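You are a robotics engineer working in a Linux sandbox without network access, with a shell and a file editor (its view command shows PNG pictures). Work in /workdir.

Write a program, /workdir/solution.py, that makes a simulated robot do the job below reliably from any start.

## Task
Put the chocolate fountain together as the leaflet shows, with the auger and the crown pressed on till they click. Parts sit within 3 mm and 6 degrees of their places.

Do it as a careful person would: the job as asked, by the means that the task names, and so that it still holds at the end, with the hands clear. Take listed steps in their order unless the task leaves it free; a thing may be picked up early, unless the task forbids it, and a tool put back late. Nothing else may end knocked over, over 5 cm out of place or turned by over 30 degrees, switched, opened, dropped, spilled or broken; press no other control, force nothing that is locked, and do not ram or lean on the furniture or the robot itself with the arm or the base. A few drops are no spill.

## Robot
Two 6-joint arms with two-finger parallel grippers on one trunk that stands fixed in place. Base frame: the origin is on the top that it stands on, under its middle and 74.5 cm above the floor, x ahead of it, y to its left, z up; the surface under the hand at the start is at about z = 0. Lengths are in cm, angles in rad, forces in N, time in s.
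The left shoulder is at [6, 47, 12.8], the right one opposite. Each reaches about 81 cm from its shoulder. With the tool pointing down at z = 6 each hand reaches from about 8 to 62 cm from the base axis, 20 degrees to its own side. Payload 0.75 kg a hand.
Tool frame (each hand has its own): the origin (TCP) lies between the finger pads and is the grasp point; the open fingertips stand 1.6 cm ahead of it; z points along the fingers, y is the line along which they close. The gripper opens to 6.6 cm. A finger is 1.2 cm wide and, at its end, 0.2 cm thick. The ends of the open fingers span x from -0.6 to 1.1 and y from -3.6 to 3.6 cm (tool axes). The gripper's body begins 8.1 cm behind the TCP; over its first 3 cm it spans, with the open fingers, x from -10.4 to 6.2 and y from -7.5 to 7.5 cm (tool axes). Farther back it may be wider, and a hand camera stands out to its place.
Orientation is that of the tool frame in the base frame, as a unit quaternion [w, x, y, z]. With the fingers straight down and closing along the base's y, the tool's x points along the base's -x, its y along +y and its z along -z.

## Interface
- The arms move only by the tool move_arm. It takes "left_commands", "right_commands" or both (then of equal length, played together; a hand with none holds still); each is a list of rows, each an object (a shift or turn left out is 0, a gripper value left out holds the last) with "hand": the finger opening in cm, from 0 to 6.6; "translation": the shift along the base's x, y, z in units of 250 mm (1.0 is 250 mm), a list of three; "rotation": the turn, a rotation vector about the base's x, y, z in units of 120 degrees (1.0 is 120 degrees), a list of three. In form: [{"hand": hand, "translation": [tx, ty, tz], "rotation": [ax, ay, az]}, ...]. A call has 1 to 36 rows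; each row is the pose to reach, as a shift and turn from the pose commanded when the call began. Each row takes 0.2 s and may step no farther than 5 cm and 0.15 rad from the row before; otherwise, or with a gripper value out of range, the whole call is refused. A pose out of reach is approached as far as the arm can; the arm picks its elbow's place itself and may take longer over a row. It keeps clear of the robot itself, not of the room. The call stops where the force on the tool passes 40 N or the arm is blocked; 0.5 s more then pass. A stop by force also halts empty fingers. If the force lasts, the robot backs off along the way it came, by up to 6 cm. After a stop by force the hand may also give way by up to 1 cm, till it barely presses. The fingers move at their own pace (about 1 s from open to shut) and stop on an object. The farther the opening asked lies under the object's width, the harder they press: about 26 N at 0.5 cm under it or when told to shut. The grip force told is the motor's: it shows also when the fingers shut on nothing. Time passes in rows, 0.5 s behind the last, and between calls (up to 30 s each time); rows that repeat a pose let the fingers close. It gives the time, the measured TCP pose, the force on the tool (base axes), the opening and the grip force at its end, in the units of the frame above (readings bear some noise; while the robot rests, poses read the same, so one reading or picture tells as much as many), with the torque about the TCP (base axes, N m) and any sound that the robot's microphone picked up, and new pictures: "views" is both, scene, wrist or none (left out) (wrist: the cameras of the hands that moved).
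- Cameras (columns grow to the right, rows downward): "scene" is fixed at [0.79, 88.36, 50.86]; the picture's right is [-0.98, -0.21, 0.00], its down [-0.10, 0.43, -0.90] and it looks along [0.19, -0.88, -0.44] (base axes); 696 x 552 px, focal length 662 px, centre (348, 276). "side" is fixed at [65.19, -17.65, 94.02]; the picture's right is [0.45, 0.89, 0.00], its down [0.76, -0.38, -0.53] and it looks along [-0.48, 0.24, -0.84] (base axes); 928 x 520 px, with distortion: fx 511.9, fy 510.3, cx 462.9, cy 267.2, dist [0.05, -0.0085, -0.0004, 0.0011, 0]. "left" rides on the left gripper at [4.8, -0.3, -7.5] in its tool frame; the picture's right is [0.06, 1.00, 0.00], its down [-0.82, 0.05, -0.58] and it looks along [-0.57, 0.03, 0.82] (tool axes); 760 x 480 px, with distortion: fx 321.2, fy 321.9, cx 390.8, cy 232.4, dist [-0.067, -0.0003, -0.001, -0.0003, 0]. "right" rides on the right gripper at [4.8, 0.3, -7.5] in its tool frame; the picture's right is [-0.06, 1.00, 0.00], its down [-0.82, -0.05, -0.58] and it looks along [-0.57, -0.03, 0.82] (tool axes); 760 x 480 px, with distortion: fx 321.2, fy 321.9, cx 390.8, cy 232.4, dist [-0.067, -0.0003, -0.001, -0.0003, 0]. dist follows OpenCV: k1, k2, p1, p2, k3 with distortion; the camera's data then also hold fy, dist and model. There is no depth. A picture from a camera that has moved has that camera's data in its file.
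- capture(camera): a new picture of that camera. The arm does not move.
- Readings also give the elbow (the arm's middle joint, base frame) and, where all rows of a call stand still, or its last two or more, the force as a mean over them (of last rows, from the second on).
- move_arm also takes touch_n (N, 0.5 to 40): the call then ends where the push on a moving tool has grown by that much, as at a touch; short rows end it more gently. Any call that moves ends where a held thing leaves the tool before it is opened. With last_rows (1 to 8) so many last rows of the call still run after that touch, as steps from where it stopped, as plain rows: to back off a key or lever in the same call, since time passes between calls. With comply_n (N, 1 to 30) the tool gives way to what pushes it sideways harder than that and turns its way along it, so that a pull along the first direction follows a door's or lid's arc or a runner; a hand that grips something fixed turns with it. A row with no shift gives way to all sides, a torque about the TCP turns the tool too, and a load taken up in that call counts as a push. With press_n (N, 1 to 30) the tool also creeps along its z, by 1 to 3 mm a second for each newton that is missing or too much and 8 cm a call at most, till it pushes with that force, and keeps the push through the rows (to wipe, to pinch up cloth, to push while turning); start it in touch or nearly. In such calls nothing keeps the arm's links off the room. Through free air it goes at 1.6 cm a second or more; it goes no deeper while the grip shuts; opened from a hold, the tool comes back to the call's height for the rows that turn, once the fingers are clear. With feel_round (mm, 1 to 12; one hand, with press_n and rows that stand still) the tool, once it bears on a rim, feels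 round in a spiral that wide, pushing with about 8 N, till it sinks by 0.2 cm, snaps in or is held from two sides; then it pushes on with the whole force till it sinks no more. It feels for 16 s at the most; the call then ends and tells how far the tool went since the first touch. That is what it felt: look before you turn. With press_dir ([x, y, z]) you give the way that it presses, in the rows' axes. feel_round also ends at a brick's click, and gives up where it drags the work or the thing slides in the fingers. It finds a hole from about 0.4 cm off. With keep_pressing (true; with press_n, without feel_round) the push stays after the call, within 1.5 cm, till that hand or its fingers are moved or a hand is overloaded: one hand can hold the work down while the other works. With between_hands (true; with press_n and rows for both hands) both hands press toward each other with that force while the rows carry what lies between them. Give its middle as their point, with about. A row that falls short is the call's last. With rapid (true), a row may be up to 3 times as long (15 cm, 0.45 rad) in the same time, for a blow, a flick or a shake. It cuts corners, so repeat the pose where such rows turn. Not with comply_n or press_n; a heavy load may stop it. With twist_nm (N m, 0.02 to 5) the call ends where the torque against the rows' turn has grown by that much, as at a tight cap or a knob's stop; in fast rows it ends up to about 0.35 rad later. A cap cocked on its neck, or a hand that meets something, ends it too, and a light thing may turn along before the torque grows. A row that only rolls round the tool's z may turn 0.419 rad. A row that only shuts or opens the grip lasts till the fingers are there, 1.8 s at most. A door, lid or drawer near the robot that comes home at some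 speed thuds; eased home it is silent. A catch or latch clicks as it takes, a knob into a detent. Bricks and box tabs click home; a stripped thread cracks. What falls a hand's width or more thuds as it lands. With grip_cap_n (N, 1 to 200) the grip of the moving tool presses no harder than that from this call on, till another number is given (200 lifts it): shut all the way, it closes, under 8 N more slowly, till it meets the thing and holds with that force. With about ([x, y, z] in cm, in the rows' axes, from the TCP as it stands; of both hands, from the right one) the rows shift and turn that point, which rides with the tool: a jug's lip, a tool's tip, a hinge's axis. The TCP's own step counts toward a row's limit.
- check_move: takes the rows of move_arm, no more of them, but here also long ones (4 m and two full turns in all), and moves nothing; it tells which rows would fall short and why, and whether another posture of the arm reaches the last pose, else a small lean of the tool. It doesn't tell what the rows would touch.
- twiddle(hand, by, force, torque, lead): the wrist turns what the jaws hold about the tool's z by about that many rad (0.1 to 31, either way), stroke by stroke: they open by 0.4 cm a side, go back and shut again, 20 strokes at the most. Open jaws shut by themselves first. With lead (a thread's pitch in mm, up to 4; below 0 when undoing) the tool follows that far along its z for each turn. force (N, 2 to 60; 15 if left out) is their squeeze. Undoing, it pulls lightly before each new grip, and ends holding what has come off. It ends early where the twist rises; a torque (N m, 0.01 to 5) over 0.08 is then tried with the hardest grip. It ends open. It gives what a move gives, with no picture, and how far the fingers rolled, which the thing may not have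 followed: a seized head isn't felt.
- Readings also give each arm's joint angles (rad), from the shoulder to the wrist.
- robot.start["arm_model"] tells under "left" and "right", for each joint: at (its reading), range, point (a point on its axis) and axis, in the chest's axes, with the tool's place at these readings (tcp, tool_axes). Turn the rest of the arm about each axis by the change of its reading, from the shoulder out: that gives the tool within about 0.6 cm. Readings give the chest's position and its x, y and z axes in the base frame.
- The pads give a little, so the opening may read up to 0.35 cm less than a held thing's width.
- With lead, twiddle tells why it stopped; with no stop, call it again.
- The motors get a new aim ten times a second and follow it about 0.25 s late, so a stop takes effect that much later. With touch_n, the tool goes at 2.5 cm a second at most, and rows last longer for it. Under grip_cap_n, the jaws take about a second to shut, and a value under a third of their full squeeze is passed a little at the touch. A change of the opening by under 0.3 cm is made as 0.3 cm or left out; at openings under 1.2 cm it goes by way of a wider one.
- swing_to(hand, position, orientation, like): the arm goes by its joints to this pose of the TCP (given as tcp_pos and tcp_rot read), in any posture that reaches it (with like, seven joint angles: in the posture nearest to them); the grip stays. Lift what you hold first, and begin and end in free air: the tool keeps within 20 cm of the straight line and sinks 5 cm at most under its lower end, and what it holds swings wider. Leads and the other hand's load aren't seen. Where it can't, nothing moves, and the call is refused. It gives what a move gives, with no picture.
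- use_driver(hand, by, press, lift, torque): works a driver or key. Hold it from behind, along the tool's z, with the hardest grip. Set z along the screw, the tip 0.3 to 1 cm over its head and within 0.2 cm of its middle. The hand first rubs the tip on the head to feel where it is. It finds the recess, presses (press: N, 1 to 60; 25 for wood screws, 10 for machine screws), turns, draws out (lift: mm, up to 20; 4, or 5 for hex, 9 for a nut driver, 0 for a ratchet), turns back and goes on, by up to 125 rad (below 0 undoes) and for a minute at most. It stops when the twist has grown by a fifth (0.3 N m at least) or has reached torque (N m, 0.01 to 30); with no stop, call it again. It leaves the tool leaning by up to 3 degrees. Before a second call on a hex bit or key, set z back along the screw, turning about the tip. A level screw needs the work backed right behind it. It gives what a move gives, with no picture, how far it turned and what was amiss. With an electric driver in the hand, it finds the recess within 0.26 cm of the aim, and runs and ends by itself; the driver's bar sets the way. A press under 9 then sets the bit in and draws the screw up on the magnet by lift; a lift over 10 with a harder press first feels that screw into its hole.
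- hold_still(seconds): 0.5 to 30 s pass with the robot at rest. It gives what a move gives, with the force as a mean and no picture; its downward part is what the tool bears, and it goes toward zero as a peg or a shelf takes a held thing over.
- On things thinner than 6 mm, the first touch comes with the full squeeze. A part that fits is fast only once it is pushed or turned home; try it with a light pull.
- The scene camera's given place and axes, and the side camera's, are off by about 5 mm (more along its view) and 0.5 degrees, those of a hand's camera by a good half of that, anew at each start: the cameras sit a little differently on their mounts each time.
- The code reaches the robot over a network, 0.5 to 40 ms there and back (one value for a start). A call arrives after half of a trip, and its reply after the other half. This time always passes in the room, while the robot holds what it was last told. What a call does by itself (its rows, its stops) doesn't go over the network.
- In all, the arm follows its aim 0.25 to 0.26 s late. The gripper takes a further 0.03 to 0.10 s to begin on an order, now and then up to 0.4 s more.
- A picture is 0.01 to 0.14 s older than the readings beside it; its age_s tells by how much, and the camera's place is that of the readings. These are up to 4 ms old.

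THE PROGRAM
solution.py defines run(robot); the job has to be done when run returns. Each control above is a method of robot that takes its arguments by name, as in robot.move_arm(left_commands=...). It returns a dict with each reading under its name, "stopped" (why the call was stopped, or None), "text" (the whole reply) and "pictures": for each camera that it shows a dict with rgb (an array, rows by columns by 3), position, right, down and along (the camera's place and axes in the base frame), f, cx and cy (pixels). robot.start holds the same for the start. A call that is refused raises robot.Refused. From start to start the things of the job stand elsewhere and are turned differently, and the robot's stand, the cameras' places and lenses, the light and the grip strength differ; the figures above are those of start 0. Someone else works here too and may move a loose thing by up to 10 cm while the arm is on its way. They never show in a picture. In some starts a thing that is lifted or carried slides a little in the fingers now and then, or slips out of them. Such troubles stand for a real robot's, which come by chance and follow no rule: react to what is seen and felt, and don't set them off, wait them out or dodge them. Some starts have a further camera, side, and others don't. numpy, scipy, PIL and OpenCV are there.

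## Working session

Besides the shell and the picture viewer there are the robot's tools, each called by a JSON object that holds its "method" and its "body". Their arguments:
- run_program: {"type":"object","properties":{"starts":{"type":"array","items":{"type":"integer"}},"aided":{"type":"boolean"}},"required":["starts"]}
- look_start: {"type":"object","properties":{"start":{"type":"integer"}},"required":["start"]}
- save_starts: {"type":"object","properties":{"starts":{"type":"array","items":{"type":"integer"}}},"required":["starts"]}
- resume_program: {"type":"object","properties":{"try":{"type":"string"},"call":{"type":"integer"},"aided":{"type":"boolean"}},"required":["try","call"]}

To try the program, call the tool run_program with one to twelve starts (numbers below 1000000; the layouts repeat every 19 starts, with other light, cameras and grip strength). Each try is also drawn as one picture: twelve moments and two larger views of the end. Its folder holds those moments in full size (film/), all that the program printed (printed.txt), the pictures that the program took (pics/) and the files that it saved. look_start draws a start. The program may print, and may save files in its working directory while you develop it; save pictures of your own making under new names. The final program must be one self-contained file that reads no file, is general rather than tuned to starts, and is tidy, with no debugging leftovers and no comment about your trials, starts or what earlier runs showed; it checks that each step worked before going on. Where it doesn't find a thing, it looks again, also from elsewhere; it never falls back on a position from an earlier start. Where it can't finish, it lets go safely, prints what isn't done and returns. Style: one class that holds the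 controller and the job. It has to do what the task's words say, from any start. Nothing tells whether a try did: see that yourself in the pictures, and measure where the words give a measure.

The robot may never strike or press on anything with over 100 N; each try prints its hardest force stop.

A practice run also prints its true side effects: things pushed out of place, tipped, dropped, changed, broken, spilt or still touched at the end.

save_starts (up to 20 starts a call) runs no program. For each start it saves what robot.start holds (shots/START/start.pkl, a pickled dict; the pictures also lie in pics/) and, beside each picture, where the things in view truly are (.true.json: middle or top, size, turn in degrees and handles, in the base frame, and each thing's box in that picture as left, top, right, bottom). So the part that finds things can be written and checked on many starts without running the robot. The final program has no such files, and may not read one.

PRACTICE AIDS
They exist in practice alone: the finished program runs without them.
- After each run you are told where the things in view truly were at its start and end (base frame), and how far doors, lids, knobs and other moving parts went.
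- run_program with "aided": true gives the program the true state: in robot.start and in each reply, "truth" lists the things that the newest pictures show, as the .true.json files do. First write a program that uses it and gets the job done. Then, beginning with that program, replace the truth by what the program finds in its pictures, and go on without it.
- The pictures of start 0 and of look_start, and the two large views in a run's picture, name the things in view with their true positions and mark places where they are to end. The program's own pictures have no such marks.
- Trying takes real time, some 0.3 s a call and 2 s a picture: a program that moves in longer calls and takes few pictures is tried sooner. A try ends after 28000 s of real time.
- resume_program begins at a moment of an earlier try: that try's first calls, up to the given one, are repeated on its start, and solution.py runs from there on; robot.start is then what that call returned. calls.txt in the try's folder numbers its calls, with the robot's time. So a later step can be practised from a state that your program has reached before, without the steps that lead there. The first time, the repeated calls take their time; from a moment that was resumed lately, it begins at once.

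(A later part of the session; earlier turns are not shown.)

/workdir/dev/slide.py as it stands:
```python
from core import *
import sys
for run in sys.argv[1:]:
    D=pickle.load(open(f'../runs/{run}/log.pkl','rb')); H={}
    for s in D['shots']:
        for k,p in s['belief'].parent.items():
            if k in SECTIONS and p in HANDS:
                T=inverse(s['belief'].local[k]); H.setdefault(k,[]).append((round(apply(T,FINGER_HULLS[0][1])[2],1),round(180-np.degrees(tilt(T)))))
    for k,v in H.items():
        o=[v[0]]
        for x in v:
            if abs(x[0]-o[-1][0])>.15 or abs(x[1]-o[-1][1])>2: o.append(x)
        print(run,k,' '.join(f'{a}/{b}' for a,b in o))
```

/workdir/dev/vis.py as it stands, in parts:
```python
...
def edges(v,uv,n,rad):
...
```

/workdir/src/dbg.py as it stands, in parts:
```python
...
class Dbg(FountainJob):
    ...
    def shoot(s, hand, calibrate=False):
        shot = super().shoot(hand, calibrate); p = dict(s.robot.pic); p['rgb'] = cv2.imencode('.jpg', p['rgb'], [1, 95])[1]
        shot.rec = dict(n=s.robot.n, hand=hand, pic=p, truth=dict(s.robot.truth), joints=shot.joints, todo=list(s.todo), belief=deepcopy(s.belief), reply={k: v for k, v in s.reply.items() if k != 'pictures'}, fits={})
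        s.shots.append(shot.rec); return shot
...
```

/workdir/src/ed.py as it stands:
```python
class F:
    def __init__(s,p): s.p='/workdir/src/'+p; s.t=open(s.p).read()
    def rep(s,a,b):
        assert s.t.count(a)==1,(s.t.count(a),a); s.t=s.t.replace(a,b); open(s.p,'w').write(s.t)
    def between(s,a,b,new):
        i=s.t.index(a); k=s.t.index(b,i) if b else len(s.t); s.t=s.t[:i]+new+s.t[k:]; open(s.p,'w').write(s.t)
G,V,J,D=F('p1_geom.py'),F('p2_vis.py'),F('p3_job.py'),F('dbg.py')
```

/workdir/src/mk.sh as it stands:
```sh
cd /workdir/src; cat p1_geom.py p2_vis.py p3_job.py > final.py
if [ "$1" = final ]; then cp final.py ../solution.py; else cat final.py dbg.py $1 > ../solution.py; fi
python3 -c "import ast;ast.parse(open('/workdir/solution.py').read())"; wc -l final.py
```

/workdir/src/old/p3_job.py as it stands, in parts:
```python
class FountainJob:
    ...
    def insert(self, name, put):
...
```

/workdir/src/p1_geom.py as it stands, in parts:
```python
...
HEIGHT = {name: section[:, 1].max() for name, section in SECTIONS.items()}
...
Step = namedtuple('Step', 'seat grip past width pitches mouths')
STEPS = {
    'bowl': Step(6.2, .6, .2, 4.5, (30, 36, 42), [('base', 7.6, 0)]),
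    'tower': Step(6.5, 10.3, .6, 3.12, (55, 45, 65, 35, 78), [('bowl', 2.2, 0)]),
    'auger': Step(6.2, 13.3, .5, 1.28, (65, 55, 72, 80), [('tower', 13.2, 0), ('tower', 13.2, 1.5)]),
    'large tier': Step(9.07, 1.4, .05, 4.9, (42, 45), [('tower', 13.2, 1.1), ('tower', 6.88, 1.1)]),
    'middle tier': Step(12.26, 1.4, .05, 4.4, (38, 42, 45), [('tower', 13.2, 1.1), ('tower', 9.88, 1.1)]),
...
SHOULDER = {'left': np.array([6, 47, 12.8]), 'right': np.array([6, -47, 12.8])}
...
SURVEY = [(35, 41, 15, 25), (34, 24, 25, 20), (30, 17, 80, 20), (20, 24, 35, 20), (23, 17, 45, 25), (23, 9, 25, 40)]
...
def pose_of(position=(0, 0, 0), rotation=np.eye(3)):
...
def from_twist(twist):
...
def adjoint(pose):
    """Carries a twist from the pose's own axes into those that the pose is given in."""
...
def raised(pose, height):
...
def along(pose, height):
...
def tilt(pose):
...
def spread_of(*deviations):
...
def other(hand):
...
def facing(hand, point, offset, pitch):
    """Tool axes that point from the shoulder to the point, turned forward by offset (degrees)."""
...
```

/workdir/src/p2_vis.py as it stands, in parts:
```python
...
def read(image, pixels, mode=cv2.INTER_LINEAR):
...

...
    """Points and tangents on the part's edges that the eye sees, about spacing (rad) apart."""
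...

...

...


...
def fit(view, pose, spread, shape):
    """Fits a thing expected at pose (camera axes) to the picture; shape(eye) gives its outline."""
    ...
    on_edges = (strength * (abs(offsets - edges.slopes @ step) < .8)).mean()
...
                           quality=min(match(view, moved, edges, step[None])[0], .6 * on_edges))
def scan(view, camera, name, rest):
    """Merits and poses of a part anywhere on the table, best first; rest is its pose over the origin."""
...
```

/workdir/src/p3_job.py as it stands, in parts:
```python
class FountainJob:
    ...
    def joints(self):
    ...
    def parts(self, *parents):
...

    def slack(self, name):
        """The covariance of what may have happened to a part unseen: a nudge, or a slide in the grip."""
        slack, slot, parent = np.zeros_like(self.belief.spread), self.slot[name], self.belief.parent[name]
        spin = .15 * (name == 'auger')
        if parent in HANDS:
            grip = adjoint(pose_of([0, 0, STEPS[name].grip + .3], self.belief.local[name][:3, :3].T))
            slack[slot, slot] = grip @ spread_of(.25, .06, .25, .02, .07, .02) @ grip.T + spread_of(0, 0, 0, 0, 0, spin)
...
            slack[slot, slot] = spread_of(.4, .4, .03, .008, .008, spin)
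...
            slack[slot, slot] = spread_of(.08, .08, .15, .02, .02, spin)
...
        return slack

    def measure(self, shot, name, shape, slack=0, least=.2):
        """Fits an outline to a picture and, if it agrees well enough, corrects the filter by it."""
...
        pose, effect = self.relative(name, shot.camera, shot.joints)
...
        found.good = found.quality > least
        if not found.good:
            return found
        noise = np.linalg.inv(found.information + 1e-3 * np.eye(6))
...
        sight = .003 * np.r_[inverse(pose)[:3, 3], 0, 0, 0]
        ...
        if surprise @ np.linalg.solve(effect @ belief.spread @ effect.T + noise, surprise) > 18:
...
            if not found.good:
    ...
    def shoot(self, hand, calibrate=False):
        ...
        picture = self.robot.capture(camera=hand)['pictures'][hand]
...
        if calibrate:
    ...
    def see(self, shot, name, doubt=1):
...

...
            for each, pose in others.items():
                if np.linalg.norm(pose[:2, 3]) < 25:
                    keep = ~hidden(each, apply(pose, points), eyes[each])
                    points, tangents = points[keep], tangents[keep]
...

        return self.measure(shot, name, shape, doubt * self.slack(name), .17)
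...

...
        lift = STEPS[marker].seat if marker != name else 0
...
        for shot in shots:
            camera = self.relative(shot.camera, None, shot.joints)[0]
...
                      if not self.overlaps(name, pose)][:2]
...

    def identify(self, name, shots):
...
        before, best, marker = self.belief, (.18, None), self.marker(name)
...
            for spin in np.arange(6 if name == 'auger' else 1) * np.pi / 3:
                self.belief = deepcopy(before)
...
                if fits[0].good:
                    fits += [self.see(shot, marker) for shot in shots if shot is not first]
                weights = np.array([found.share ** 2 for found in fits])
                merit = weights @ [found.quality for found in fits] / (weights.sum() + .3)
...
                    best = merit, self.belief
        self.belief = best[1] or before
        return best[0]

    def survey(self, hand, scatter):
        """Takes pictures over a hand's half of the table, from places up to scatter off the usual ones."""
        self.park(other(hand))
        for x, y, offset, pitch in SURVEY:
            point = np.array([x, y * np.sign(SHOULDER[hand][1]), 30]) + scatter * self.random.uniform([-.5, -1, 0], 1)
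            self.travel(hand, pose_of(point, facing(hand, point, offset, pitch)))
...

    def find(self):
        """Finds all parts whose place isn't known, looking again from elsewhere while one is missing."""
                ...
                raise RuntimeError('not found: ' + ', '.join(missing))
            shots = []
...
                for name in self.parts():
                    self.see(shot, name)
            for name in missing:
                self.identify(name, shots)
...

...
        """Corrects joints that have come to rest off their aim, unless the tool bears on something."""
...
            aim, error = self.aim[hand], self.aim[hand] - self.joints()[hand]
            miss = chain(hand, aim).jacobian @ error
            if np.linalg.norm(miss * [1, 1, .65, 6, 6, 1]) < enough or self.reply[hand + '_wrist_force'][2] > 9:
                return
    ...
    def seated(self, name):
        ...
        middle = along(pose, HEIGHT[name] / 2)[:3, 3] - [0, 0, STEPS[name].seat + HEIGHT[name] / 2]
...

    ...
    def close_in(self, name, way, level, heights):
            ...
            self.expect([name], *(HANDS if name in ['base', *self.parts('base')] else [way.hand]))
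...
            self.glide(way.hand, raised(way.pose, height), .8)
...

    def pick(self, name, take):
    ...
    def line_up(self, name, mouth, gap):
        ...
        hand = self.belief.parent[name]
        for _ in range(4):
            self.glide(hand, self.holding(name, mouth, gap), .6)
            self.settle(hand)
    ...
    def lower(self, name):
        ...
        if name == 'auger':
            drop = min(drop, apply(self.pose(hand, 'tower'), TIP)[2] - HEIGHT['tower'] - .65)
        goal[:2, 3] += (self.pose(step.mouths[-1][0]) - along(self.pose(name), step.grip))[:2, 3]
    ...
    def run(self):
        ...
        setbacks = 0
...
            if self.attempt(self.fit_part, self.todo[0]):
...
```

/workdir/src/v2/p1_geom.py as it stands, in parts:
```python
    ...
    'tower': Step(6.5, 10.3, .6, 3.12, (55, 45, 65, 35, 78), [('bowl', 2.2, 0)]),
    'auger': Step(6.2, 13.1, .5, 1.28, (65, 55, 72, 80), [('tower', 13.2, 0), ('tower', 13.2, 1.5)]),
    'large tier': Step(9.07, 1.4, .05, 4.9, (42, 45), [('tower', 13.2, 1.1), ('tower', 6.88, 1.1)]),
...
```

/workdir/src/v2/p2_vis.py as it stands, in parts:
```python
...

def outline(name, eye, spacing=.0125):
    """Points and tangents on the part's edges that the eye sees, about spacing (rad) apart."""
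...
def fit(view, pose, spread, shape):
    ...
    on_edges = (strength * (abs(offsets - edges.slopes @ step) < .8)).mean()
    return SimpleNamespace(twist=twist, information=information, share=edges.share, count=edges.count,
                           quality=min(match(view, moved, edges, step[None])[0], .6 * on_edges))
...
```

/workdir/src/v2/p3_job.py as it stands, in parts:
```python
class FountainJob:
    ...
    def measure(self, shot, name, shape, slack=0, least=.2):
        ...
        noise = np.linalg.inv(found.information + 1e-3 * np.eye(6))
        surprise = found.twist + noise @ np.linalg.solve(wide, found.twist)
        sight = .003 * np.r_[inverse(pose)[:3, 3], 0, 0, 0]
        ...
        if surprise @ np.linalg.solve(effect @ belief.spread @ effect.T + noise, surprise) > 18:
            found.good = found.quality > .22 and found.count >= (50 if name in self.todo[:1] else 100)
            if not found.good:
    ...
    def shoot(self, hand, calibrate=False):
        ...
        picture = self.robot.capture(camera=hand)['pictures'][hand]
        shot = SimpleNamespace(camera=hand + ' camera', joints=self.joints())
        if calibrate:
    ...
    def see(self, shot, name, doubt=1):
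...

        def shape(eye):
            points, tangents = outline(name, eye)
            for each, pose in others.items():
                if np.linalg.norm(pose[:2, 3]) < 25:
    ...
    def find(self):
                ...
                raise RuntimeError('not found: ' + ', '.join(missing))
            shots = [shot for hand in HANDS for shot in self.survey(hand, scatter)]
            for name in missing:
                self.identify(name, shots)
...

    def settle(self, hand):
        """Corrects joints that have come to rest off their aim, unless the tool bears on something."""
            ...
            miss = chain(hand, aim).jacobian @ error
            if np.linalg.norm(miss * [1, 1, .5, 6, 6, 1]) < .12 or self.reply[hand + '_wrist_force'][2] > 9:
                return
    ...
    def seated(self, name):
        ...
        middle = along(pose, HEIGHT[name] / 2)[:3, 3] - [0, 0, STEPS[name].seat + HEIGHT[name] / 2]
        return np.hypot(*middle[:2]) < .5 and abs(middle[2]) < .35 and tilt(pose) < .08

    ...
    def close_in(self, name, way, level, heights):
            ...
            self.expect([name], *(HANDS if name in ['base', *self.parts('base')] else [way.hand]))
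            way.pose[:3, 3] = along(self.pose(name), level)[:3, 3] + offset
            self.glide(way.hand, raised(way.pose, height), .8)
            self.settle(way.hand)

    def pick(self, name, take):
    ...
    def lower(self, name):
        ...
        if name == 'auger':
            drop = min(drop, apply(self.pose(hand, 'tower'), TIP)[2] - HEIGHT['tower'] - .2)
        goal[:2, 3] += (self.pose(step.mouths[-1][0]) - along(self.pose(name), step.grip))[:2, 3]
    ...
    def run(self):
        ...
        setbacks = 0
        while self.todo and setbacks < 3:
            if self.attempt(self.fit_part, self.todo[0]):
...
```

View /workdir/v/a.png

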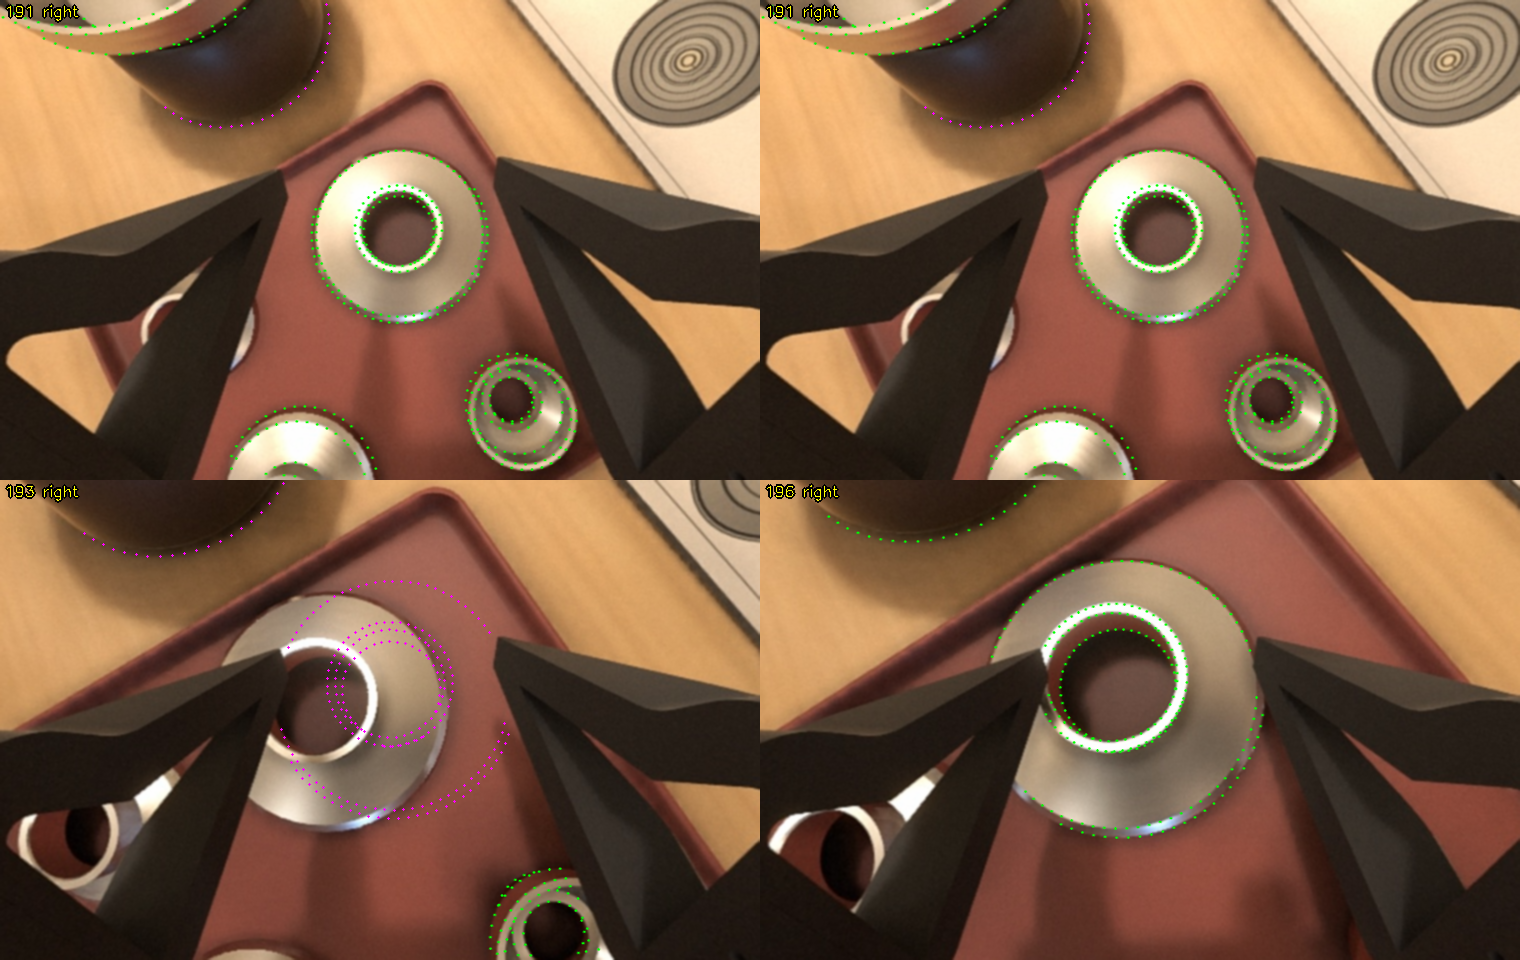

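```bash
cd /workdir/src; mkdir -p v2; cp p*.py v2/; cat > /tmp/e1.py <<'EOF'
from ed import *
J.between("    def slack(self, name):","        noise = np.linalg.inv(found.information",'''    def slack(self, name):
        """The covariance of what may have happened to a part unseen: a nudge, or a slide in the grip."""
        slack, slot, parent = np.zeros_like(self.belief.spread), self.slot[name], self.belief.parent[name]
        spin = .15 * (name == 'auger')
        if parent in HANDS:
            grip = adjoint(pose_of([0, 0, STEPS[name].grip + .3], self.belief.local[name][:3, :3].T))
            slack[slot, slot] = grip @ spread_of(.25, .06, .25, .02, .07, .02) @ grip.T + spread_of(0, 0, 0, 0, 0, spin)
        elif parent is None:
            slack[slot, slot] = spread_of(.4, .4, .03, .008, .008, spin)
        elif name in self.todo:
            slack[slot, slot] = spread_of(.08, .08, .15, .02, .02, spin)
        elif name == self.marker('base'):
            return self.slack('base')
        return slack

    def measure(self, shot, name, shape, slack=0, least=.2):
        """Fits an outline to a picture and, if it agrees well enough, corrects the filter by it."""
        belief, at_work = self.belief, name in self.todo[:1]
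        pose, effect = self.relative(name, shot.camera, shot.joints)
        found = fit(shot.view, pose, effect @ belief.spread @ effect.T, shape)
        if found.count and found.quality < .35 and np.any(slack):
            moved = fit(shot.view, pose, effect @ (belief.spread + slack) @ effect.T, shape)
            if moved.quality > found.quality + (.04 if at_work else .09):
                found = moved
        found.good = found.quality > least
        if not found.good:
            return found
''')
J.rep("surprise = found.twist + noise @ np.linalg.solve(wide, found.twist)","surprise = found.twist + noise @ found.prior @ found.twist")
J.rep("found.good = found.quality > .22 and found.count >= (50 if name in self.todo[:1] else 100)","found.good = np.any(slack) and found.quality > .2 and found.count >= (50 if at_work else 100)")
V.rep("return SimpleNamespace(twist=twist, information=information, share=edges.share, count=edges.count,","return SimpleNamespace(twist=twist, prior=prior, information=information, share=edges.share, count=edges.count,")
J.rep('''        def shape(eye):
            points, tangents = outline(name, eye)
''','''        def shape(eye, spacing=.0125):
            points, tangents = outline(name, eye, spacing)
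''')
J.rep('''                    points, tangents = points[keep], tangents[keep]
            return points, tangents
''','''                    points, tangents = points[keep], tangents[keep]
            scant = len(points) < 45 and spacing > .01 and name in self.todo[:1]
            return shape(eye, .006) if scant else (points, tangents)
''')
V.rep("def outline(name, eye, spacing=.0125):","def outline(name, eye, spacing):")
J.between("    def identify(self, name, shots):","    def survey(self",'''    def guesses(self, name, shots):
        """Places where a part may be: what it rests on, its pose, the spread of that, a picture to try first."""
        marker, found = self.marker(name), []
        lift = STEPS[marker].seat if marker != name else 0
        rest = pose_of([0, 0, lift if name == 'base' else .3])
        for shot in shots:
            camera = self.relative(shot.camera, None, shot.joints)[0]
            found += [(merit, raised(pose, -lift), shot) for merit, pose in scan(shot.view, camera, marker, rest)[:12]
                      if not self.overlaps(name, pose)][:2]
        for _, pose, shot in sorted(found, key=lambda guess: -guess[0])[:8]:
            yield None, pose, (1, 1, .03 if name == 'base' else .2, .004, .004), shot
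        if name == self.todo[0] and name in self.taken_from and 'base' in self.parts():
            for height in np.arange(STEPS[name].seat, self.headroom(), 1.2):
                for shot in (shot for shot in shots if shot.watching):
                    yield 'base', pose_of([0, 0, height]), (.1, .1, .35, *[.2 / HEIGHT[name]] * 2), shot

    def identify(self, name, shots):
        """Searches the pictures for a part, and keeps the place that they bear out best."""
        before, best, marker = self.belief, (.18, None), self.marker(name)
        for parent, pose, spread, first in list(self.guesses(name, shots)):
            for spin in np.arange(6 if name == 'auger' else 1) * np.pi / 3:
                self.belief = deepcopy(before)
                self.attach(name, parent, spread_of(*spread, .3 * (name == 'auger')), pose @ from_twist([0] * 5 + [spin]))
                fits = [self.see(first, marker, 0)]
                if fits[0].good:
                    fits += [self.see(shot, marker) for shot in shots if shot is not first]
                weights = np.array([found.share ** 2 for found in fits])
                merit = weights @ [found.quality for found in fits] / (weights.sum() + .3)
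                if merit > best[0] and (parent or not self.overlaps(name, self.pose(name))):
                    best = merit, self.belief
        self.belief = best[1] or before
        return best[0]

''')
J.between("    def survey(self","    def find(self):",'''    def survey(self, hand, scatter):
        """Takes pictures over a hand's half of the table, from places up to scatter off the usual ones."""
        self.park(other(hand))
        for x, y, offset, pitch in SURVEY:
            point = np.array([x, y * np.sign(SHOULDER[hand][1]), 30]) + scatter * self.random.uniform([-.5, -1, 0], 1)
            self.travel(hand, pose_of(point, facing(hand, point, offset, pitch)))
            yield self.shoot(hand, calibrate=True)
        if 'base' in self.parts():
            self.watch(hand)
            yield self.shoot(hand)

''')
J.rep('''            shots = [shot for hand in HANDS for shot in self.survey(hand, scatter)]
''','''            shots = []
            for shot in (shot for hand in HANDS for shot in self.survey(hand, scatter)):
                shots.append(shot)
                for name in self.parts():
                    self.see(shot, name)
''')
J.rep("shot = SimpleNamespace(camera=hand + ' camera', joints=self.joints())","shot = SimpleNamespace(camera=hand + ' camera', joints=self.joints(), watching=not calibrate)")
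J.rep('''    def settle(self, hand):''','''    def settle(self, hand, tolerance=.12):''')
J.rep('''        for _ in range(4):
            aim, error =''','''        for enough in tolerance + .03 * np.arange(6):
            aim, error =''')
J.rep("np.linalg.norm(miss * [1, 1, .5, 6, 6, 1]) < .12","np.linalg.norm(miss * [1, 1, .65, 6, 6, 1]) < enough")
J.rep('''            way.pose[:3, 3] = along(self.pose(name), level)[:3, 3] + offset
            self.glide(way.hand, raised(way.pose, height), .8)
            self.settle(way.hand)
''','''            shift = (along(self.pose(name), level) - way.pose)[:3, 3] + offset
            if np.linalg.norm(shift) > .7 + height / 3:
                raise RuntimeError(f'the {name} has moved')
            way.pose[:3, 3] += shift
            self.glide(way.hand, raised(way.pose, height), .8)
            self.settle(way.hand, .15 + height / 20)
''')
J.rep("HEIGHT['tower'] - .2)","HEIGHT['tower'] - .65)")
J.rep("while self.todo and setbacks < 3:","while self.todo and setbacks < 5:")
G.rep("'auger': Step(6.2, 13.1,","'auger': Step(6.2, 13.3,")
J.rep('''        return np.hypot(*middle[:2]) < .5 and abs(middle[2]) < .35 and tilt(pose) < .08''','''        proud = .9 if name == 'auger' and name not in self.clicked else .35
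        return np.hypot(*middle[:2]) < .5 and -.35 < middle[2] < proud and tilt(pose) < .08''')
D.rep("joints=shot.joints, belief=","joints=shot.joints, todo=list(s.todo), belief=")
EOF
python3 - <<'EOF'
import sys; sys.path.insert(0,'/workdir/src'); exec(open('/tmp/e1.py').read())
EOF
cat > x_stop.py <<'EOF'
# dev: stop when a lost part is not found in one survey
_s = Dbg.survey
def _survey(s, hand, scatter):
    if scatter: raise ValueError('dev stop')
    return _s(s, hand, scatter)
Dbg.survey = _survey
EOF
sh mk.sh x_stop.py
```

```text
1044 final.py
```

{"method": "run_program", "body": {"starts": [0,2,5,8,3,10,12,13,14,16,17,18], "aided": true}}

```text
start 0: the program ran to its end; ended at 690 s after 381 calls; force stops 0; side effects: none; picture: runs/015_start0/film.png
truly, at the start (base frame, cm): chocolate fountain base middle [33.7, 2.5, 3.8], turned -9.0 degrees; fountain bowl middle [32.4, 31.4, 2.1], turned -13.0 degrees; fountain tower middle [13.1, 28.5, 6.6], turned 48.0 degrees; large tier middle [38.4, -15.9, 1.7], turned -92.0 degrees; middle tier middle [25.3, -25.5, 1.7], turned -92.0 degrees; small tier middle [25.0, -14.0, 1.7], turned -92.0 degrees; auger middle [23.5, 19.5, 8.0], turned -90.0 degrees; fountain crown middle [39.5, -27.8, 1.8], turned 17.0 degrees; parts tray middle [32.3, -20.2, 0.8], turned -92.0 degrees; parts tray middle [32.0, 26.5, 0.8], turned -90.0 degrees; leaflet middle [57.5, 3.0, 13.3], turned -90.0 degrees
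truly, at the end (base frame, cm): chocolate fountain base middle [33.7, 2.5, 3.8], turned -9.0 degrees; fountain bowl middle [33.7, 2.5, 7.9], turned -29.0 degrees; fountain tower middle [33.8, 2.5, 13.1], turned 23.0 degrees; large tier middle [33.8, 2.5, 10.3], turned -78.0 degrees; middle tier middle [33.8, 2.6, 13.5], turned -90.0 degrees; small tier middle [33.8, 2.5, 16.5], turned -108.0 degrees; auger middle [33.7, 2.5, 13.8], turned -91.0 degrees; fountain crown middle [33.8, 2.5, 20.3], turned 27.0 degrees; parts tray middle [32.0, 26.5, 0.8], turned -90.0 degrees; parts tray middle [32.3, -20.2, 0.8], turned -92.0 degrees
Setback: the crown is not seen where it should be
The fountain is put together.
calls 381 pics 163 time 690.1 cpu 122

start 2: the program ran to its end; ended at 525 s after 324 calls; force stops 0; side effects: none; picture: runs/015_start2/film.png
truly, at the start (base frame, cm): chocolate fountain base middle [23.4, 2.8, 3.8], turned 27.0 degrees; fountain bowl middle [37.5, 27.6, 2.1], turned 176.0 degrees; fountain tower middle [21.9, 35.3, 7.0], turned 176.0 degrees; large tier middle [38.0, -16.0, 1.7], turned -90.0 degrees; middle tier middle [25.2, -26.0, 1.7], turned -90.0 degrees; small tier middle [26.4, -13.4, 1.7], turned 95.0 degrees; auger middle [23.5, 19.5, 8.0], turned -90.0 degrees; fountain crown middle [39.9, -30.0, 1.8], turned -71.0 degrees; parts tray middle [32.0, -20.5, 0.8], turned -90.0 degrees; leaflet middle [57.8, 4.5, 13.3], turned -90.0 degrees; parts tray middle [32.0, 26.5, 0.8], turned -90.0 degrees
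truly, at the end (base frame, cm): chocolate fountain base middle [23.4, 2.8, 3.8], turned 27.0 degrees; fountain bowl middle [23.5, 2.8, 7.9], turned 119.0 degrees; fountain tower middle [23.5, 2.8, 13.1], turned 97.0 degrees; large tier middle [23.5, 2.9, 10.3], turned -75.0 degrees; middle tier middle [23.5, 2.8, 13.5], turned -82.0 degrees; small tier middle [23.5, 2.9, 16.5], turned 96.0 degrees; auger middle [23.4, 2.8, 13.8], turned -100.0 degrees; fountain crown middle [23.5, 2.8, 20.3], turned -37.0 degrees; parts tray middle [32.0, 26.5, 0.8], turned -90.0 degrees; parts tray middle [32.0, -20.5, 0.8], turned -90.0 degrees
The fountain is put together.
calls 324 pics 142 time 525.2 cpu 110

start 5: the program ran to its end; ended at 726 s after 408 calls; force stops 0; side effects: none; picture: runs/015_start5/film.png
truly, at the start (base frame, cm): chocolate fountain base middle [33.8, 4.5, 3.8], turned 86.0 degrees; fountain bowl middle [36.0, 28.5, 2.1], turned -90.0 degrees; fountain tower middle [12.4, 30.0, 6.6], turned 60.0 degrees; large tier middle [37.5, -13.4, 1.7], turned -88.0 degrees; middle tier middle [25.1, -24.0, 1.7], turned -88.0 degrees; small tier middle [23.9, -12.5, 1.7], turned -88.0 degrees; auger middle [23.5, 19.5, 8.0], turned -90.0 degrees; fountain crown middle [34.4, -27.4, 1.8], turned -1.0 degrees; parts tray middle [31.7, -18.2, 0.8], turned -88.0 degrees; leaflet middle [57.5, 3.0, 13.3], turned -90.0 degrees; parts tray middle [32.0, 26.5, 0.8], turned -90.0 degrees
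truly, at the end (base frame, cm): chocolate fountain base middle [33.8, 4.5, 3.8], turned 86.0 degrees; fountain bowl middle [33.8, 4.6, 7.9], turned -106.0 degrees; fountain tower middle [33.9, 4.6, 13.1], turned 36.0 degrees; large tier middle [33.9, 4.5, 10.3], turned -55.0 degrees; middle tier middle [33.9, 4.6, 13.5], turned -87.0 degrees; small tier middle [33.9, 4.6, 16.5], turned -72.0 degrees; auger middle [33.8, 4.5, 13.8], turned -77.0 degrees; fountain crown middle [33.9, 4.6, 20.3], turned 46.0 degrees; parts tray middle [32.0, 26.5, 0.8], turned -90.0 degrees; parts tray middle [31.7, -18.2, 0.8], turned -88.0 degrees
Setback: the base is not seen where it should be
The fountain is put together.
calls 408 pics 170 time 725.8 cpu 130

start 8: the program ran to its end; ended at 551 s after 341 calls; force stops 0; side effects: none; picture: runs/015_start8/film.png
truly, at the start (base frame, cm): chocolate fountain base middle [27.2, -7.9, 3.8], turned -86.0 degrees; fountain bowl middle [35.1, 16.5, 2.1], turned -90.0 degrees; fountain tower middle [21.8, 24.2, 7.0], turned -176.0 degrees; large tier middle [36.8, -26.2, 1.7], turned -88.0 degrees; middle tier middle [24.4, -36.6, 1.7], turned -88.0 degrees; small tier middle [23.3, -25.2, 1.7], turned -88.0 degrees; auger middle [22.6, 7.6, 8.0], turned -90.0 degrees; fountain crown middle [41.7, -37.8, 1.8], turned 41.0 degrees; parts tray middle [31.0, -30.9, 0.8], turned -88.0 degrees; parts tray middle [31.1, 14.6, 0.8], turned -90.0 degrees; leaflet middle [57.7, -16.2, 13.3], turned -92.0 degrees
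truly, at the end (base frame, cm): chocolate fountain base middle [27.2, -7.9, 3.8], turned -86.0 degrees; fountain bowl middle [27.2, -7.9, 7.9], turned -122.0 degrees; fountain tower middle [27.2, -7.9, 13.1], turned 175.0 degrees; large tier middle [27.2, -7.9, 10.3], turned -80.0 degrees; middle tier middle [27.2, -7.9, 13.5], turned -79.0 degrees; small tier middle [27.2, -7.9, 16.5], turned -64.0 degrees; auger middle [27.2, -7.9, 13.8], turned -95.0 degrees; fountain crown middle [27.2, -7.9, 20.3], turned 105.0 degrees; parts tray middle [31.0, -30.9, 0.8], turned -88.0 degrees; parts tray middle [31.1, 14.6, 0.8], turned -90.0 degrees; leaflet middle [57.7, -16.2, 13.3], turned -92.0 degrees
The fountain is put together.
calls 341 pics 146 time 551.2 cpu 106

start 3: the program ran to its end; ended at 524 s after 334 calls; force stops 0; side effects: none; picture: runs/015_start3/film.png
truly, at the start (base frame, cm): chocolate fountain base middle [33.3, 2.7, 3.8], turned 103.0 degrees; fountain bowl middle [35.7, 29.3, 2.1], turned -93.0 degrees; fountain tower middle [16.8, 38.1, 6.6], turned -109.0 degrees; large tier middle [38.2, -15.7, 1.7], turned -92.0 degrees; middle tier middle [25.1, -25.3, 1.7], turned -92.0 degrees; small tier middle [26.5, -14.1, 1.7], turned 0.0 degrees; auger middle [22.8, 21.0, 8.0], turned -93.0 degrees; fountain crown middle [42.4, -26.4, 1.8], turned 99.0 degrees; parts tray middle [31.6, 27.5, 0.8], turned -93.0 degrees; leaflet middle [57.5, 3.0, 13.3], turned -90.0 degrees; parts tray middle [32.0, -20.0, 0.8], turned -92.0 degrees
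truly, at the end (base frame, cm): chocolate fountain base middle [33.3, 2.7, 3.8], turned 103.0 degrees; fountain bowl middle [33.4, 2.7, 7.9], turned -108.0 degrees; fountain tower middle [33.3, 2.7, 13.1], turned -68.0 degrees; large tier middle [33.3, 2.7, 10.3], turned -91.0 degrees; middle tier middle [33.4, 2.7, 13.5], turned -89.0 degrees; small tier middle [33.4, 2.6, 16.5], turned -14.0 degrees; auger middle [33.3, 2.7, 13.8], turned -102.0 degrees; fountain crown middle [33.3, 2.7, 20.3], turned 120.0 degrees; parts tray middle [31.7, 27.5, 0.8], turned -93.0 degrees; parts tray middle [31.8, -20.0, 0.8], turned -92.0 degrees
The fountain is put together.
calls 334 pics 148 time 523.7 cpu 109

start 10: the program ran to its end; ended at 712 s after 372 calls; force stops 0; side effects: none; picture: runs/015_start10/film.png
truly, at the start (base frame, cm): chocolate fountain base middle [26.2, 4.4, 3.8], turned -89.0 degrees; fountain bowl middle [31.0, 28.5, 2.1], turned -90.0 degrees; fountain tower middle [4.0, 30.4, 6.6], turned -50.0 degrees; large tier middle [32.7, -15.4, 1.7], turned -6.0 degrees; middle tier middle [20.2, -26.0, 1.7], turned -91.0 degrees; small tier middle [19.7, -14.5, 1.7], turned -91.0 degrees; auger middle [18.5, 19.5, 8.0], turned -90.0 degrees; fountain crown middle [33.1, -30.0, 1.8], turned -178.0 degrees; leaflet middle [52.5, 3.0, 13.3], turned -90.0 degrees; parts tray middle [27.1, -20.6, 0.8], turned -91.0 degrees; parts tray middle [27.0, 26.5, 0.8], turned -90.0 degrees
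truly, at the end (base frame, cm): chocolate fountain base middle [26.2, 4.4, 3.8], turned -89.0 degrees; fountain bowl middle [26.2, 4.5, 7.9], turned -114.0 degrees; fountain tower middle [26.2, 4.5, 13.1], turned -58.0 degrees; large tier middle [26.2, 4.5, 10.3], turned -39.0 degrees; middle tier middle [26.2, 4.5, 13.5], turned -67.0 degrees; small tier middle [26.2, 4.5, 16.5], turned -107.0 degrees; auger middle [26.2, 4.4, 13.8], turned -97.0 degrees; fountain crown middle [26.2, 4.5, 20.3], turned -134.0 degrees; parts tray middle [27.0, 26.5, 0.8], turned -90.0 degrees; parts tray middle [27.1, -20.6, 0.8], turned -91.0 degrees
Setback: the crown is not seen where it should be
The fountain is put together.
calls 372 pics 153 time 711.5 cpu 118

start 12: the program ran to its end; ended at 537 s after 326 calls; force stops 0; side effects: none; picture: runs/015_start12/film.png
truly, at the start (base frame, cm): chocolate fountain base middle [26.3, 2.5, 3.8], turned -6.0 degrees; fountain bowl middle [36.0, 28.5, 2.1], turned -90.0 degrees; fountain tower middle [9.1, 29.4, 6.6], turned 127.0 degrees; large tier middle [37.5, -14.5, 1.7], turned -89.0 degrees; middle tier middle [24.8, -24.6, 1.7], turned -89.0 degrees; small tier middle [22.0, -13.6, 1.7], turned -100.0 degrees; auger middle [23.5, 19.5, 8.0], turned -90.0 degrees; fountain crown middle [37.0, -27.4, 1.8], turned -72.0 degrees; parts tray middle [32.0, 26.5, 0.8], turned -90.0 degrees; parts tray middle [31.5, -19.0, 0.8], turned -89.0 degrees; leaflet middle [57.2, 1.3, 13.3], turned -92.0 degrees
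truly, at the end (base frame, cm): chocolate fountain base middle [26.3, 2.5, 3.8], turned -6.0 degrees; fountain bowl middle [26.4, 2.5, 7.9], turned -137.0 degrees; fountain tower middle [26.4, 2.5, 13.1], turned 95.0 degrees; large tier middle [26.4, 2.6, 10.3], turned -65.0 degrees; middle tier middle [26.4, 2.5, 13.5], turned -58.0 degrees; small tier middle [26.4, 2.6, 16.5], turned -116.0 degrees; auger middle [26.3, 2.5, 13.8], turned -103.0 degrees; fountain crown middle [26.4, 2.5, 20.3], turned -53.0 degrees; parts tray middle [31.9, 26.5, 0.8], turned -90.0 degrees; parts tray middle [31.5, -19.0, 0.8], turned -89.0 degrees
The fountain is put together.
calls 326 pics 140 time 537.2 cpu 106

start 13: the program ran to its end; ended at 578 s after 334 calls; force stops 0; side effects: none; picture: runs/015_start13/film.png
truly, at the start (base frame, cm): chocolate fountain base middle [25.8, 1.3, 3.8], turned -91.0 degrees; fountain bowl middle [33.8, 33.3, 2.1], turned -79.0 degrees; fountain tower middle [21.6, 30.6, 7.0], turned 104.0 degrees; large tier middle [38.0, -16.0, 1.7], turned -90.0 degrees; middle tier middle [25.2, -26.0, 1.7], turned -90.0 degrees; small tier middle [24.5, -14.5, 1.7], turned -90.0 degrees; auger middle [23.2, 22.1, 8.0], turned -79.0 degrees; fountain crown middle [36.3, -30.2, 1.8], turned 102.0 degrees; parts tray middle [30.3, 30.5, 0.8], turned -79.0 degrees; parts tray middle [32.0, -20.5, 0.8], turned -90.0 degrees; leaflet middle [57.5, 3.0, 13.3], turned -90.0 degrees
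truly, at the end (base frame, cm): chocolate fountain base middle [25.8, 1.3, 3.8], turned -91.0 degrees; fountain bowl middle [25.8, 1.2, 7.9], turned -112.0 degrees; fountain tower middle [25.9, 1.3, 13.1], turned 72.0 degrees; large tier middle [25.9, 1.3, 10.3], turned -58.0 degrees; middle tier middle [25.8, 1.3, 13.5], turned -84.0 degrees; small tier middle [25.8, 1.3, 16.5], turned -66.0 degrees; auger middle [25.8, 1.3, 13.8], turned -98.0 degrees; fountain crown middle [25.9, 1.3, 20.3], turned 128.0 degrees; parts tray middle [30.3, 30.6, 0.8], turned -79.0 degrees; parts tray middle [32.2, -20.4, 0.8], turned -90.0 degrees
The fountain is put together.
calls 334 pics 142 time 578.5 cpu 106

start 14: the program ran to its end; ended at 635 s after 364 calls; force stops 0; side effects: none; picture: runs/015_start14/film.png
truly, at the start (base frame, cm): chocolate fountain base middle [31.1, 3.1, 3.8], turned -143.0 degrees; fountain bowl middle [34.8, 29.1, 2.1], turned -92.0 degrees; fountain tower middle [19.9, 37.1, 7.0], turned 113.0 degrees; large tier middle [38.2, -16.2, 1.7], turned -89.0 degrees; middle tier middle [25.6, -26.5, 1.7], turned -89.0 degrees; small tier middle [24.6, -15.0, 1.7], turned -89.0 degrees; auger middle [22.0, 20.5, 8.0], turned -92.0 degrees; fountain crown middle [41.6, -28.8, 1.8], turned -110.0 degrees; parts tray middle [30.7, 27.2, 0.8], turned -92.0 degrees; parts tray middle [32.3, -20.9, 0.8], turned -89.0 degrees; leaflet middle [57.5, 1.7, 13.3], turned -90.0 degrees
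truly, at the end (base frame, cm): chocolate fountain base middle [31.1, 3.1, 3.8], turned -143.0 degrees; fountain bowl middle [31.0, 3.1, 7.9], turned -120.0 degrees; fountain tower middle [31.0, 3.1, 13.1], turned 126.0 degrees; large tier middle [31.0, 3.1, 10.3], turned -90.0 degrees; middle tier middle [31.0, 3.1, 13.5], turned -83.0 degrees; small tier middle [31.1, 3.1, 16.5], turned -73.0 degrees; auger middle [31.1, 3.1, 13.8], turned -94.0 degrees; fountain crown middle [31.0, 3.1, 20.3], turned -84.0 degrees; parts tray middle [30.7, 27.2, 0.8], turned -92.0 degrees; parts tray middle [32.3, -20.9, 0.8], turned -89.0 degrees
Setback: the large tier has moved
The fountain is put together.
calls 364 pics 155 time 634.8 cpu 109

start 16: the program ran to its end; ended at 718 s after 397 calls; force stops 0; side effects: none; picture: runs/015_start16/film.png
truly, at the start (base frame, cm): chocolate fountain base middle [34.3, 4.0, 3.8], turned -13.0 degrees; fountain bowl middle [36.0, 28.5, 2.1], turned -90.0 degrees; fountain tower middle [10.6, 34.1, 6.6], turned -77.0 degrees; large tier middle [36.8, -16.1, 1.7], turned -86.0 degrees; middle tier middle [24.8, -27.0, 1.7], turned -86.0 degrees; small tier middle [21.2, -15.6, 1.7], turned -89.0 degrees; auger middle [23.5, 19.5, 8.0], turned -90.0 degrees; fountain crown middle [38.5, -30.1, 1.8], turned -25.0 degrees; parts tray middle [31.1, -21.0, 0.8], turned -86.0 degrees; parts tray middle [32.0, 26.5, 0.8], turned -90.0 degrees; leaflet middle [57.5, 3.0, 13.3], turned -90.0 degrees
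truly, at the end (base frame, cm): chocolate fountain base middle [34.4, 4.0, 3.8], turned -13.0 degrees; fountain bowl middle [34.4, 4.1, 7.9], turned -106.0 degrees; fountain tower middle [34.4, 4.1, 13.1], turned -125.0 degrees; large tier middle [34.4, 4.2, 10.3], turned -86.0 degrees; middle tier middle [34.4, 4.2, 13.5], turned -86.0 degrees; small tier middle [34.4, 4.2, 16.5], turned -104.0 degrees; auger middle [34.4, 4.0, 13.8], turned -82.0 degrees; fountain crown middle [34.4, 4.1, 20.3], turned 27.0 degrees; parts tray middle [32.0, 26.5, 0.8], turned -90.0 degrees; parts tray middle [31.1, -21.1, 0.8], turned -85.0 degrees
Setback: the right arm was stopped: stopped in row 7 (right hand): the held thing left the tool; the commanded pose is now the measured one
The fountain is put together.
calls 397 pics 165 time 718.4 cpu 116

start 17: the program ran to its end; ended at 557 s after 333 calls; force stops 0; side effects: none; picture: runs/015_start17/film.png
truly, at the start (base frame, cm): chocolate fountain base middle [20.9, -1.9, 3.8], turned 127.0 degrees; fountain bowl middle [28.8, 24.6, 2.1], turned -88.0 degrees; fountain tower middle [13.5, 29.3, 7.0], turned -124.0 degrees; large tier middle [34.0, -23.5, 1.7], turned 85.0 degrees; middle tier middle [20.2, -31.0, 1.7], turned -90.0 degrees; small tier middle [19.5, -19.5, 1.7], turned -90.0 degrees; auger middle [16.6, 15.2, 8.0], turned -88.0 degrees; fountain crown middle [36.1, -34.3, 1.8], turned -168.0 degrees; leaflet middle [52.5, -2.0, 13.3], turned -90.0 degrees; parts tray middle [24.9, 22.5, 0.8], turned -88.0 degrees; parts tray middle [27.0, -25.5, 0.8], turned -90.0 degrees
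truly, at the end (base frame, cm): chocolate fountain base middle [20.9, -1.9, 3.8], turned 127.0 degrees; fountain bowl middle [20.9, -1.9, 7.9], turned -113.0 degrees; fountain tower middle [20.9, -1.8, 13.1], turned -155.0 degrees; large tier middle [21.0, -1.8, 10.3], turned -138.0 degrees; middle tier middle [21.0, -1.8, 13.5], turned -89.0 degrees; small tier middle [21.0, -1.8, 16.5], turned -99.0 degrees; auger middle [20.9, -1.9, 13.8], turned -97.0 degrees; fountain crown middle [20.9, -1.8, 20.3], turned -133.0 degrees; parts tray middle [27.0, -25.5, 0.8], turned -90.0 degrees; parts tray middle [24.8, 22.5, 0.8], turned -88.0 degrees
The fountain is put together.
calls 333 pics 144 time 556.9 cpu 111

start 18: the program ran to its end; ended at 1055 s after 493 calls; force stops 0; side effects: none; picture: runs/015_start18/film.png
truly, at the start (base frame, cm): chocolate fountain base middle [24.2, 3.1, 3.8], turned 166.0 degrees; fountain bowl middle [28.5, 30.2, 2.1], turned 92.0 degrees; fountain tower middle [8.8, 26.9, 6.6], turned 8.0 degrees; large tier middle [30.3, -17.8, 1.7], turned -78.0 degrees; middle tier middle [19.9, -30.3, 1.7], turned -78.0 degrees; small tier middle [16.8, -19.2, 1.7], turned -78.0 degrees; auger middle [18.5, 19.5, 8.0], turned -90.0 degrees; fountain crown middle [33.2, -29.0, 1.8], turned -78.0 degrees; leaflet middle [52.5, 3.0, 13.3], turned -90.0 degrees; parts tray middle [25.4, -23.5, 0.8], turned -78.0 degrees; parts tray middle [27.0, 26.5, 0.8], turned -90.0 degrees
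truly, at the end (base frame, cm): chocolate fountain base middle [24.2, 3.1, 3.8], turned 166.0 degrees; fountain bowl middle [24.2, 3.1, 7.9], turned 61.0 degrees; fountain tower middle [24.2, 3.1, 13.1], turned 12.0 degrees; large tier middle [24.2, 3.1, 10.3], turned -101.0 degrees; middle tier middle [24.3, 3.1, 13.5], turned -33.0 degrees; small tier middle [24.2, 3.2, 16.5], turned -92.0 degrees; auger middle [24.2, 3.1, 13.8], turned -87.0 degrees; fountain crown middle [24.2, 3.1, 20.3], turned -51.0 degrees; parts tray middle [27.0, 26.4, 0.8], turned -90.0 degrees; parts tray middle [25.4, -23.5, 0.8], turned -78.0 degrees; leaflet middle [52.5, 3.0, 13.3], turned -90.0 degrees
Setback: the right arm was stopped: stopped in row 5 (right hand): the held thing left the tool; the commanded pose is now the measured one
Setback: the right arm was stopped: stopped in row 5 (right hand): the held thing left the tool; the commanded pose is now the measured one
Setback: the right arm was stopped: stopped in row 5 (right hand): the held thing left the tool; the commanded pose is now the measured one
The fountain is put together.
calls 493 pics 195 time 1055.2 cpu 148
```

```bash
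cd /workdir; for s in 0 5 10 14 16 18; do echo $s; grep -E "RAISE|TEXT|IDENT" runs/015_start$s/log.txt | grep -v "^\[3[0-9] " | cut -c1-200; done; cd dev; python3 slide.py $(ls ../runs | grep -E "^015") | awk '{ if (NF>4 || (NF==4 && $3!="tier")) print }'
```

```text
0
[161 293.7]   TEXT heard: snap
[283 460.7]   RAISE pick the crown is not seen where it should be
[324 576.3]  IDENT crown [ 40.14 -23.02   0.3 ] tilt [ 0. -0.] ERR [-0.66 -0.12 -0.15] true z 0.4 tilt 0 0.2921690538013115 [40.8, -22.9, 1.8] 7.1s
[368 651.7]   TEXT heard: snap
5
[53 153.1]  RAISE fit_part the base is not seen where it should be
[95 251.2]  IDENT bowl [36.66 28.35  0.32] tilt [0.1 0. ] ERR [ 0.57 -0.15 -0.08] true z 0.4 tilt 0 0.3763408695466502 [36.1, 28.5, 2.1] 6.8s
[95 251.2]  IDENT base [34.29  4.48 -0.01] tilt [-0.4 -0.1] ERR [ 0.47 -0.03 -0.01] true z 0.0 tilt 0 0.42458675936656287 [33.8, 4.5, 3.8] 5.7s
[217 441.3]   TEXT heard: snap
[396 697.0]   TEXT heard: snap
10
[150 289.9]   TEXT heard: snap
[273 482.5]   RAISE pick the crown is not seen where it should be
[314 597.2]  IDENT crown [ 36.22 -24.07   0.46] tilt [-0.1  0. ] ERR [-0.08 -0.37  0.01] true z 0.4 tilt 0 0.3111286281511231 [36.3, -23.7, 1.8] 7.0s
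[360 682.4]   TEXT heard: snap
14
[168 293.2]   TEXT heard: snap
[181 328.1]   RAISE pick the large tier has moved
[351 596.1]   TEXT heard: snap
16
[157 282.4]   TEXT heard: snap
[218 378.1]   TEXT stopped in row 7 (right hand): the held thing left the tool; the commanded pose is now the measured one
[218 378.1]   RAISE carry the right arm was stopped: stopped in row 7 (right hand): the held thing left the tool; the commanded pose is now the measured one
[261 505.9]  IDENT middle tier [ 24.74 -26.83   0.25] tilt [-0.  -0.1] ERR [-0.36 -0.23 -0.2 ] true z 0.4 tilt 0 0.2880825770422603 [25.1, -26.6, 1.7] 7.8s
[385 689.5]   TEXT heard: snap
18
[155 278.7]   TEXT heard: snap
[176 331.6]   TEXT stopped in row 5 (right hand): the held thing left the tool; the commanded pose is now the measured one
[176 331.6]   RAISE carry the right arm was stopped: stopped in row 5 (right hand): the held thing left the tool; the commanded pose is now the measured one
[217 448.2]  IDENT large tier [ 29.72 -17.57   0.36] tilt [ 0.2 -0.1] ERR [-0.47  0.03 -0.09] true z 0.4 tilt 0 0.3371057882302481 [30.2, -17.6, 1.7] 9.3s
[231 493.2]   TEXT stopped in row 5 (right hand): the held thing left the tool; the commanded pose is now the measured one
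[231 493.2]   RAISE carry the right arm was stopped: stopped in row 5 (right hand): the held thing left the tool; the commanded pose is now the measured one
[273 616.6]  IDENT large tier [ 30.13 -17.64   0.35] tilt [ 0.2 -0.1] ERR [-0.46 -0.04 -0.1 ] true z 0.4 tilt 0 0.3313781346631866 [30.6, -17.6, 1.7] 9.1s
[284 658.7]   TEXT stopped in row 5 (right hand): the held thing left the tool; the commanded pose is now the measured one
[284 658.7]   RAISE carry the right arm was stopped: stopped in row 5 (right hand): the held thing left the tool; the commanded pose is now the measured one
[326 782.9]  IDENT large tier [ 30.32 -17.62   0.39] tilt [ 0.2 -0.1] ERR [-0.48 -0.02 -0.06] true z 0.4 tilt 0 0.3324602951411821 [30.8, -17.6, 1.7] 8.9s
[480 1016.8]   TEXT heard: snap
015_start0 middle tier 1.4/38 2.2/37
015_start12 small tier 1.6/38 1.4/37
015_start13 middle tier 1.4/38 1.5/41 1.4/45
015_start14 tower 10.3/55 10.2/52 10.9/50
015_start14 large tier 1.5/42 1.7/42 2.0/42
015_start18 auger 13.4/65 13.2/65
015_start2 tower 10.4/55 10.6/54
015_start2 large tier 1.5/42 1.3/41
015_start3 auger 13.7/66 13.5/66
015_start3 small tier 1.6/38 1.4/38
015_start5 bowl 0.8/30 0.6/30 0.8/30
015_start5 tower 10.3/55 10.1/55
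015_start5 large tier 1.6/42 1.4/41
015_start5 small tier 1.6/38 1.4/38
```

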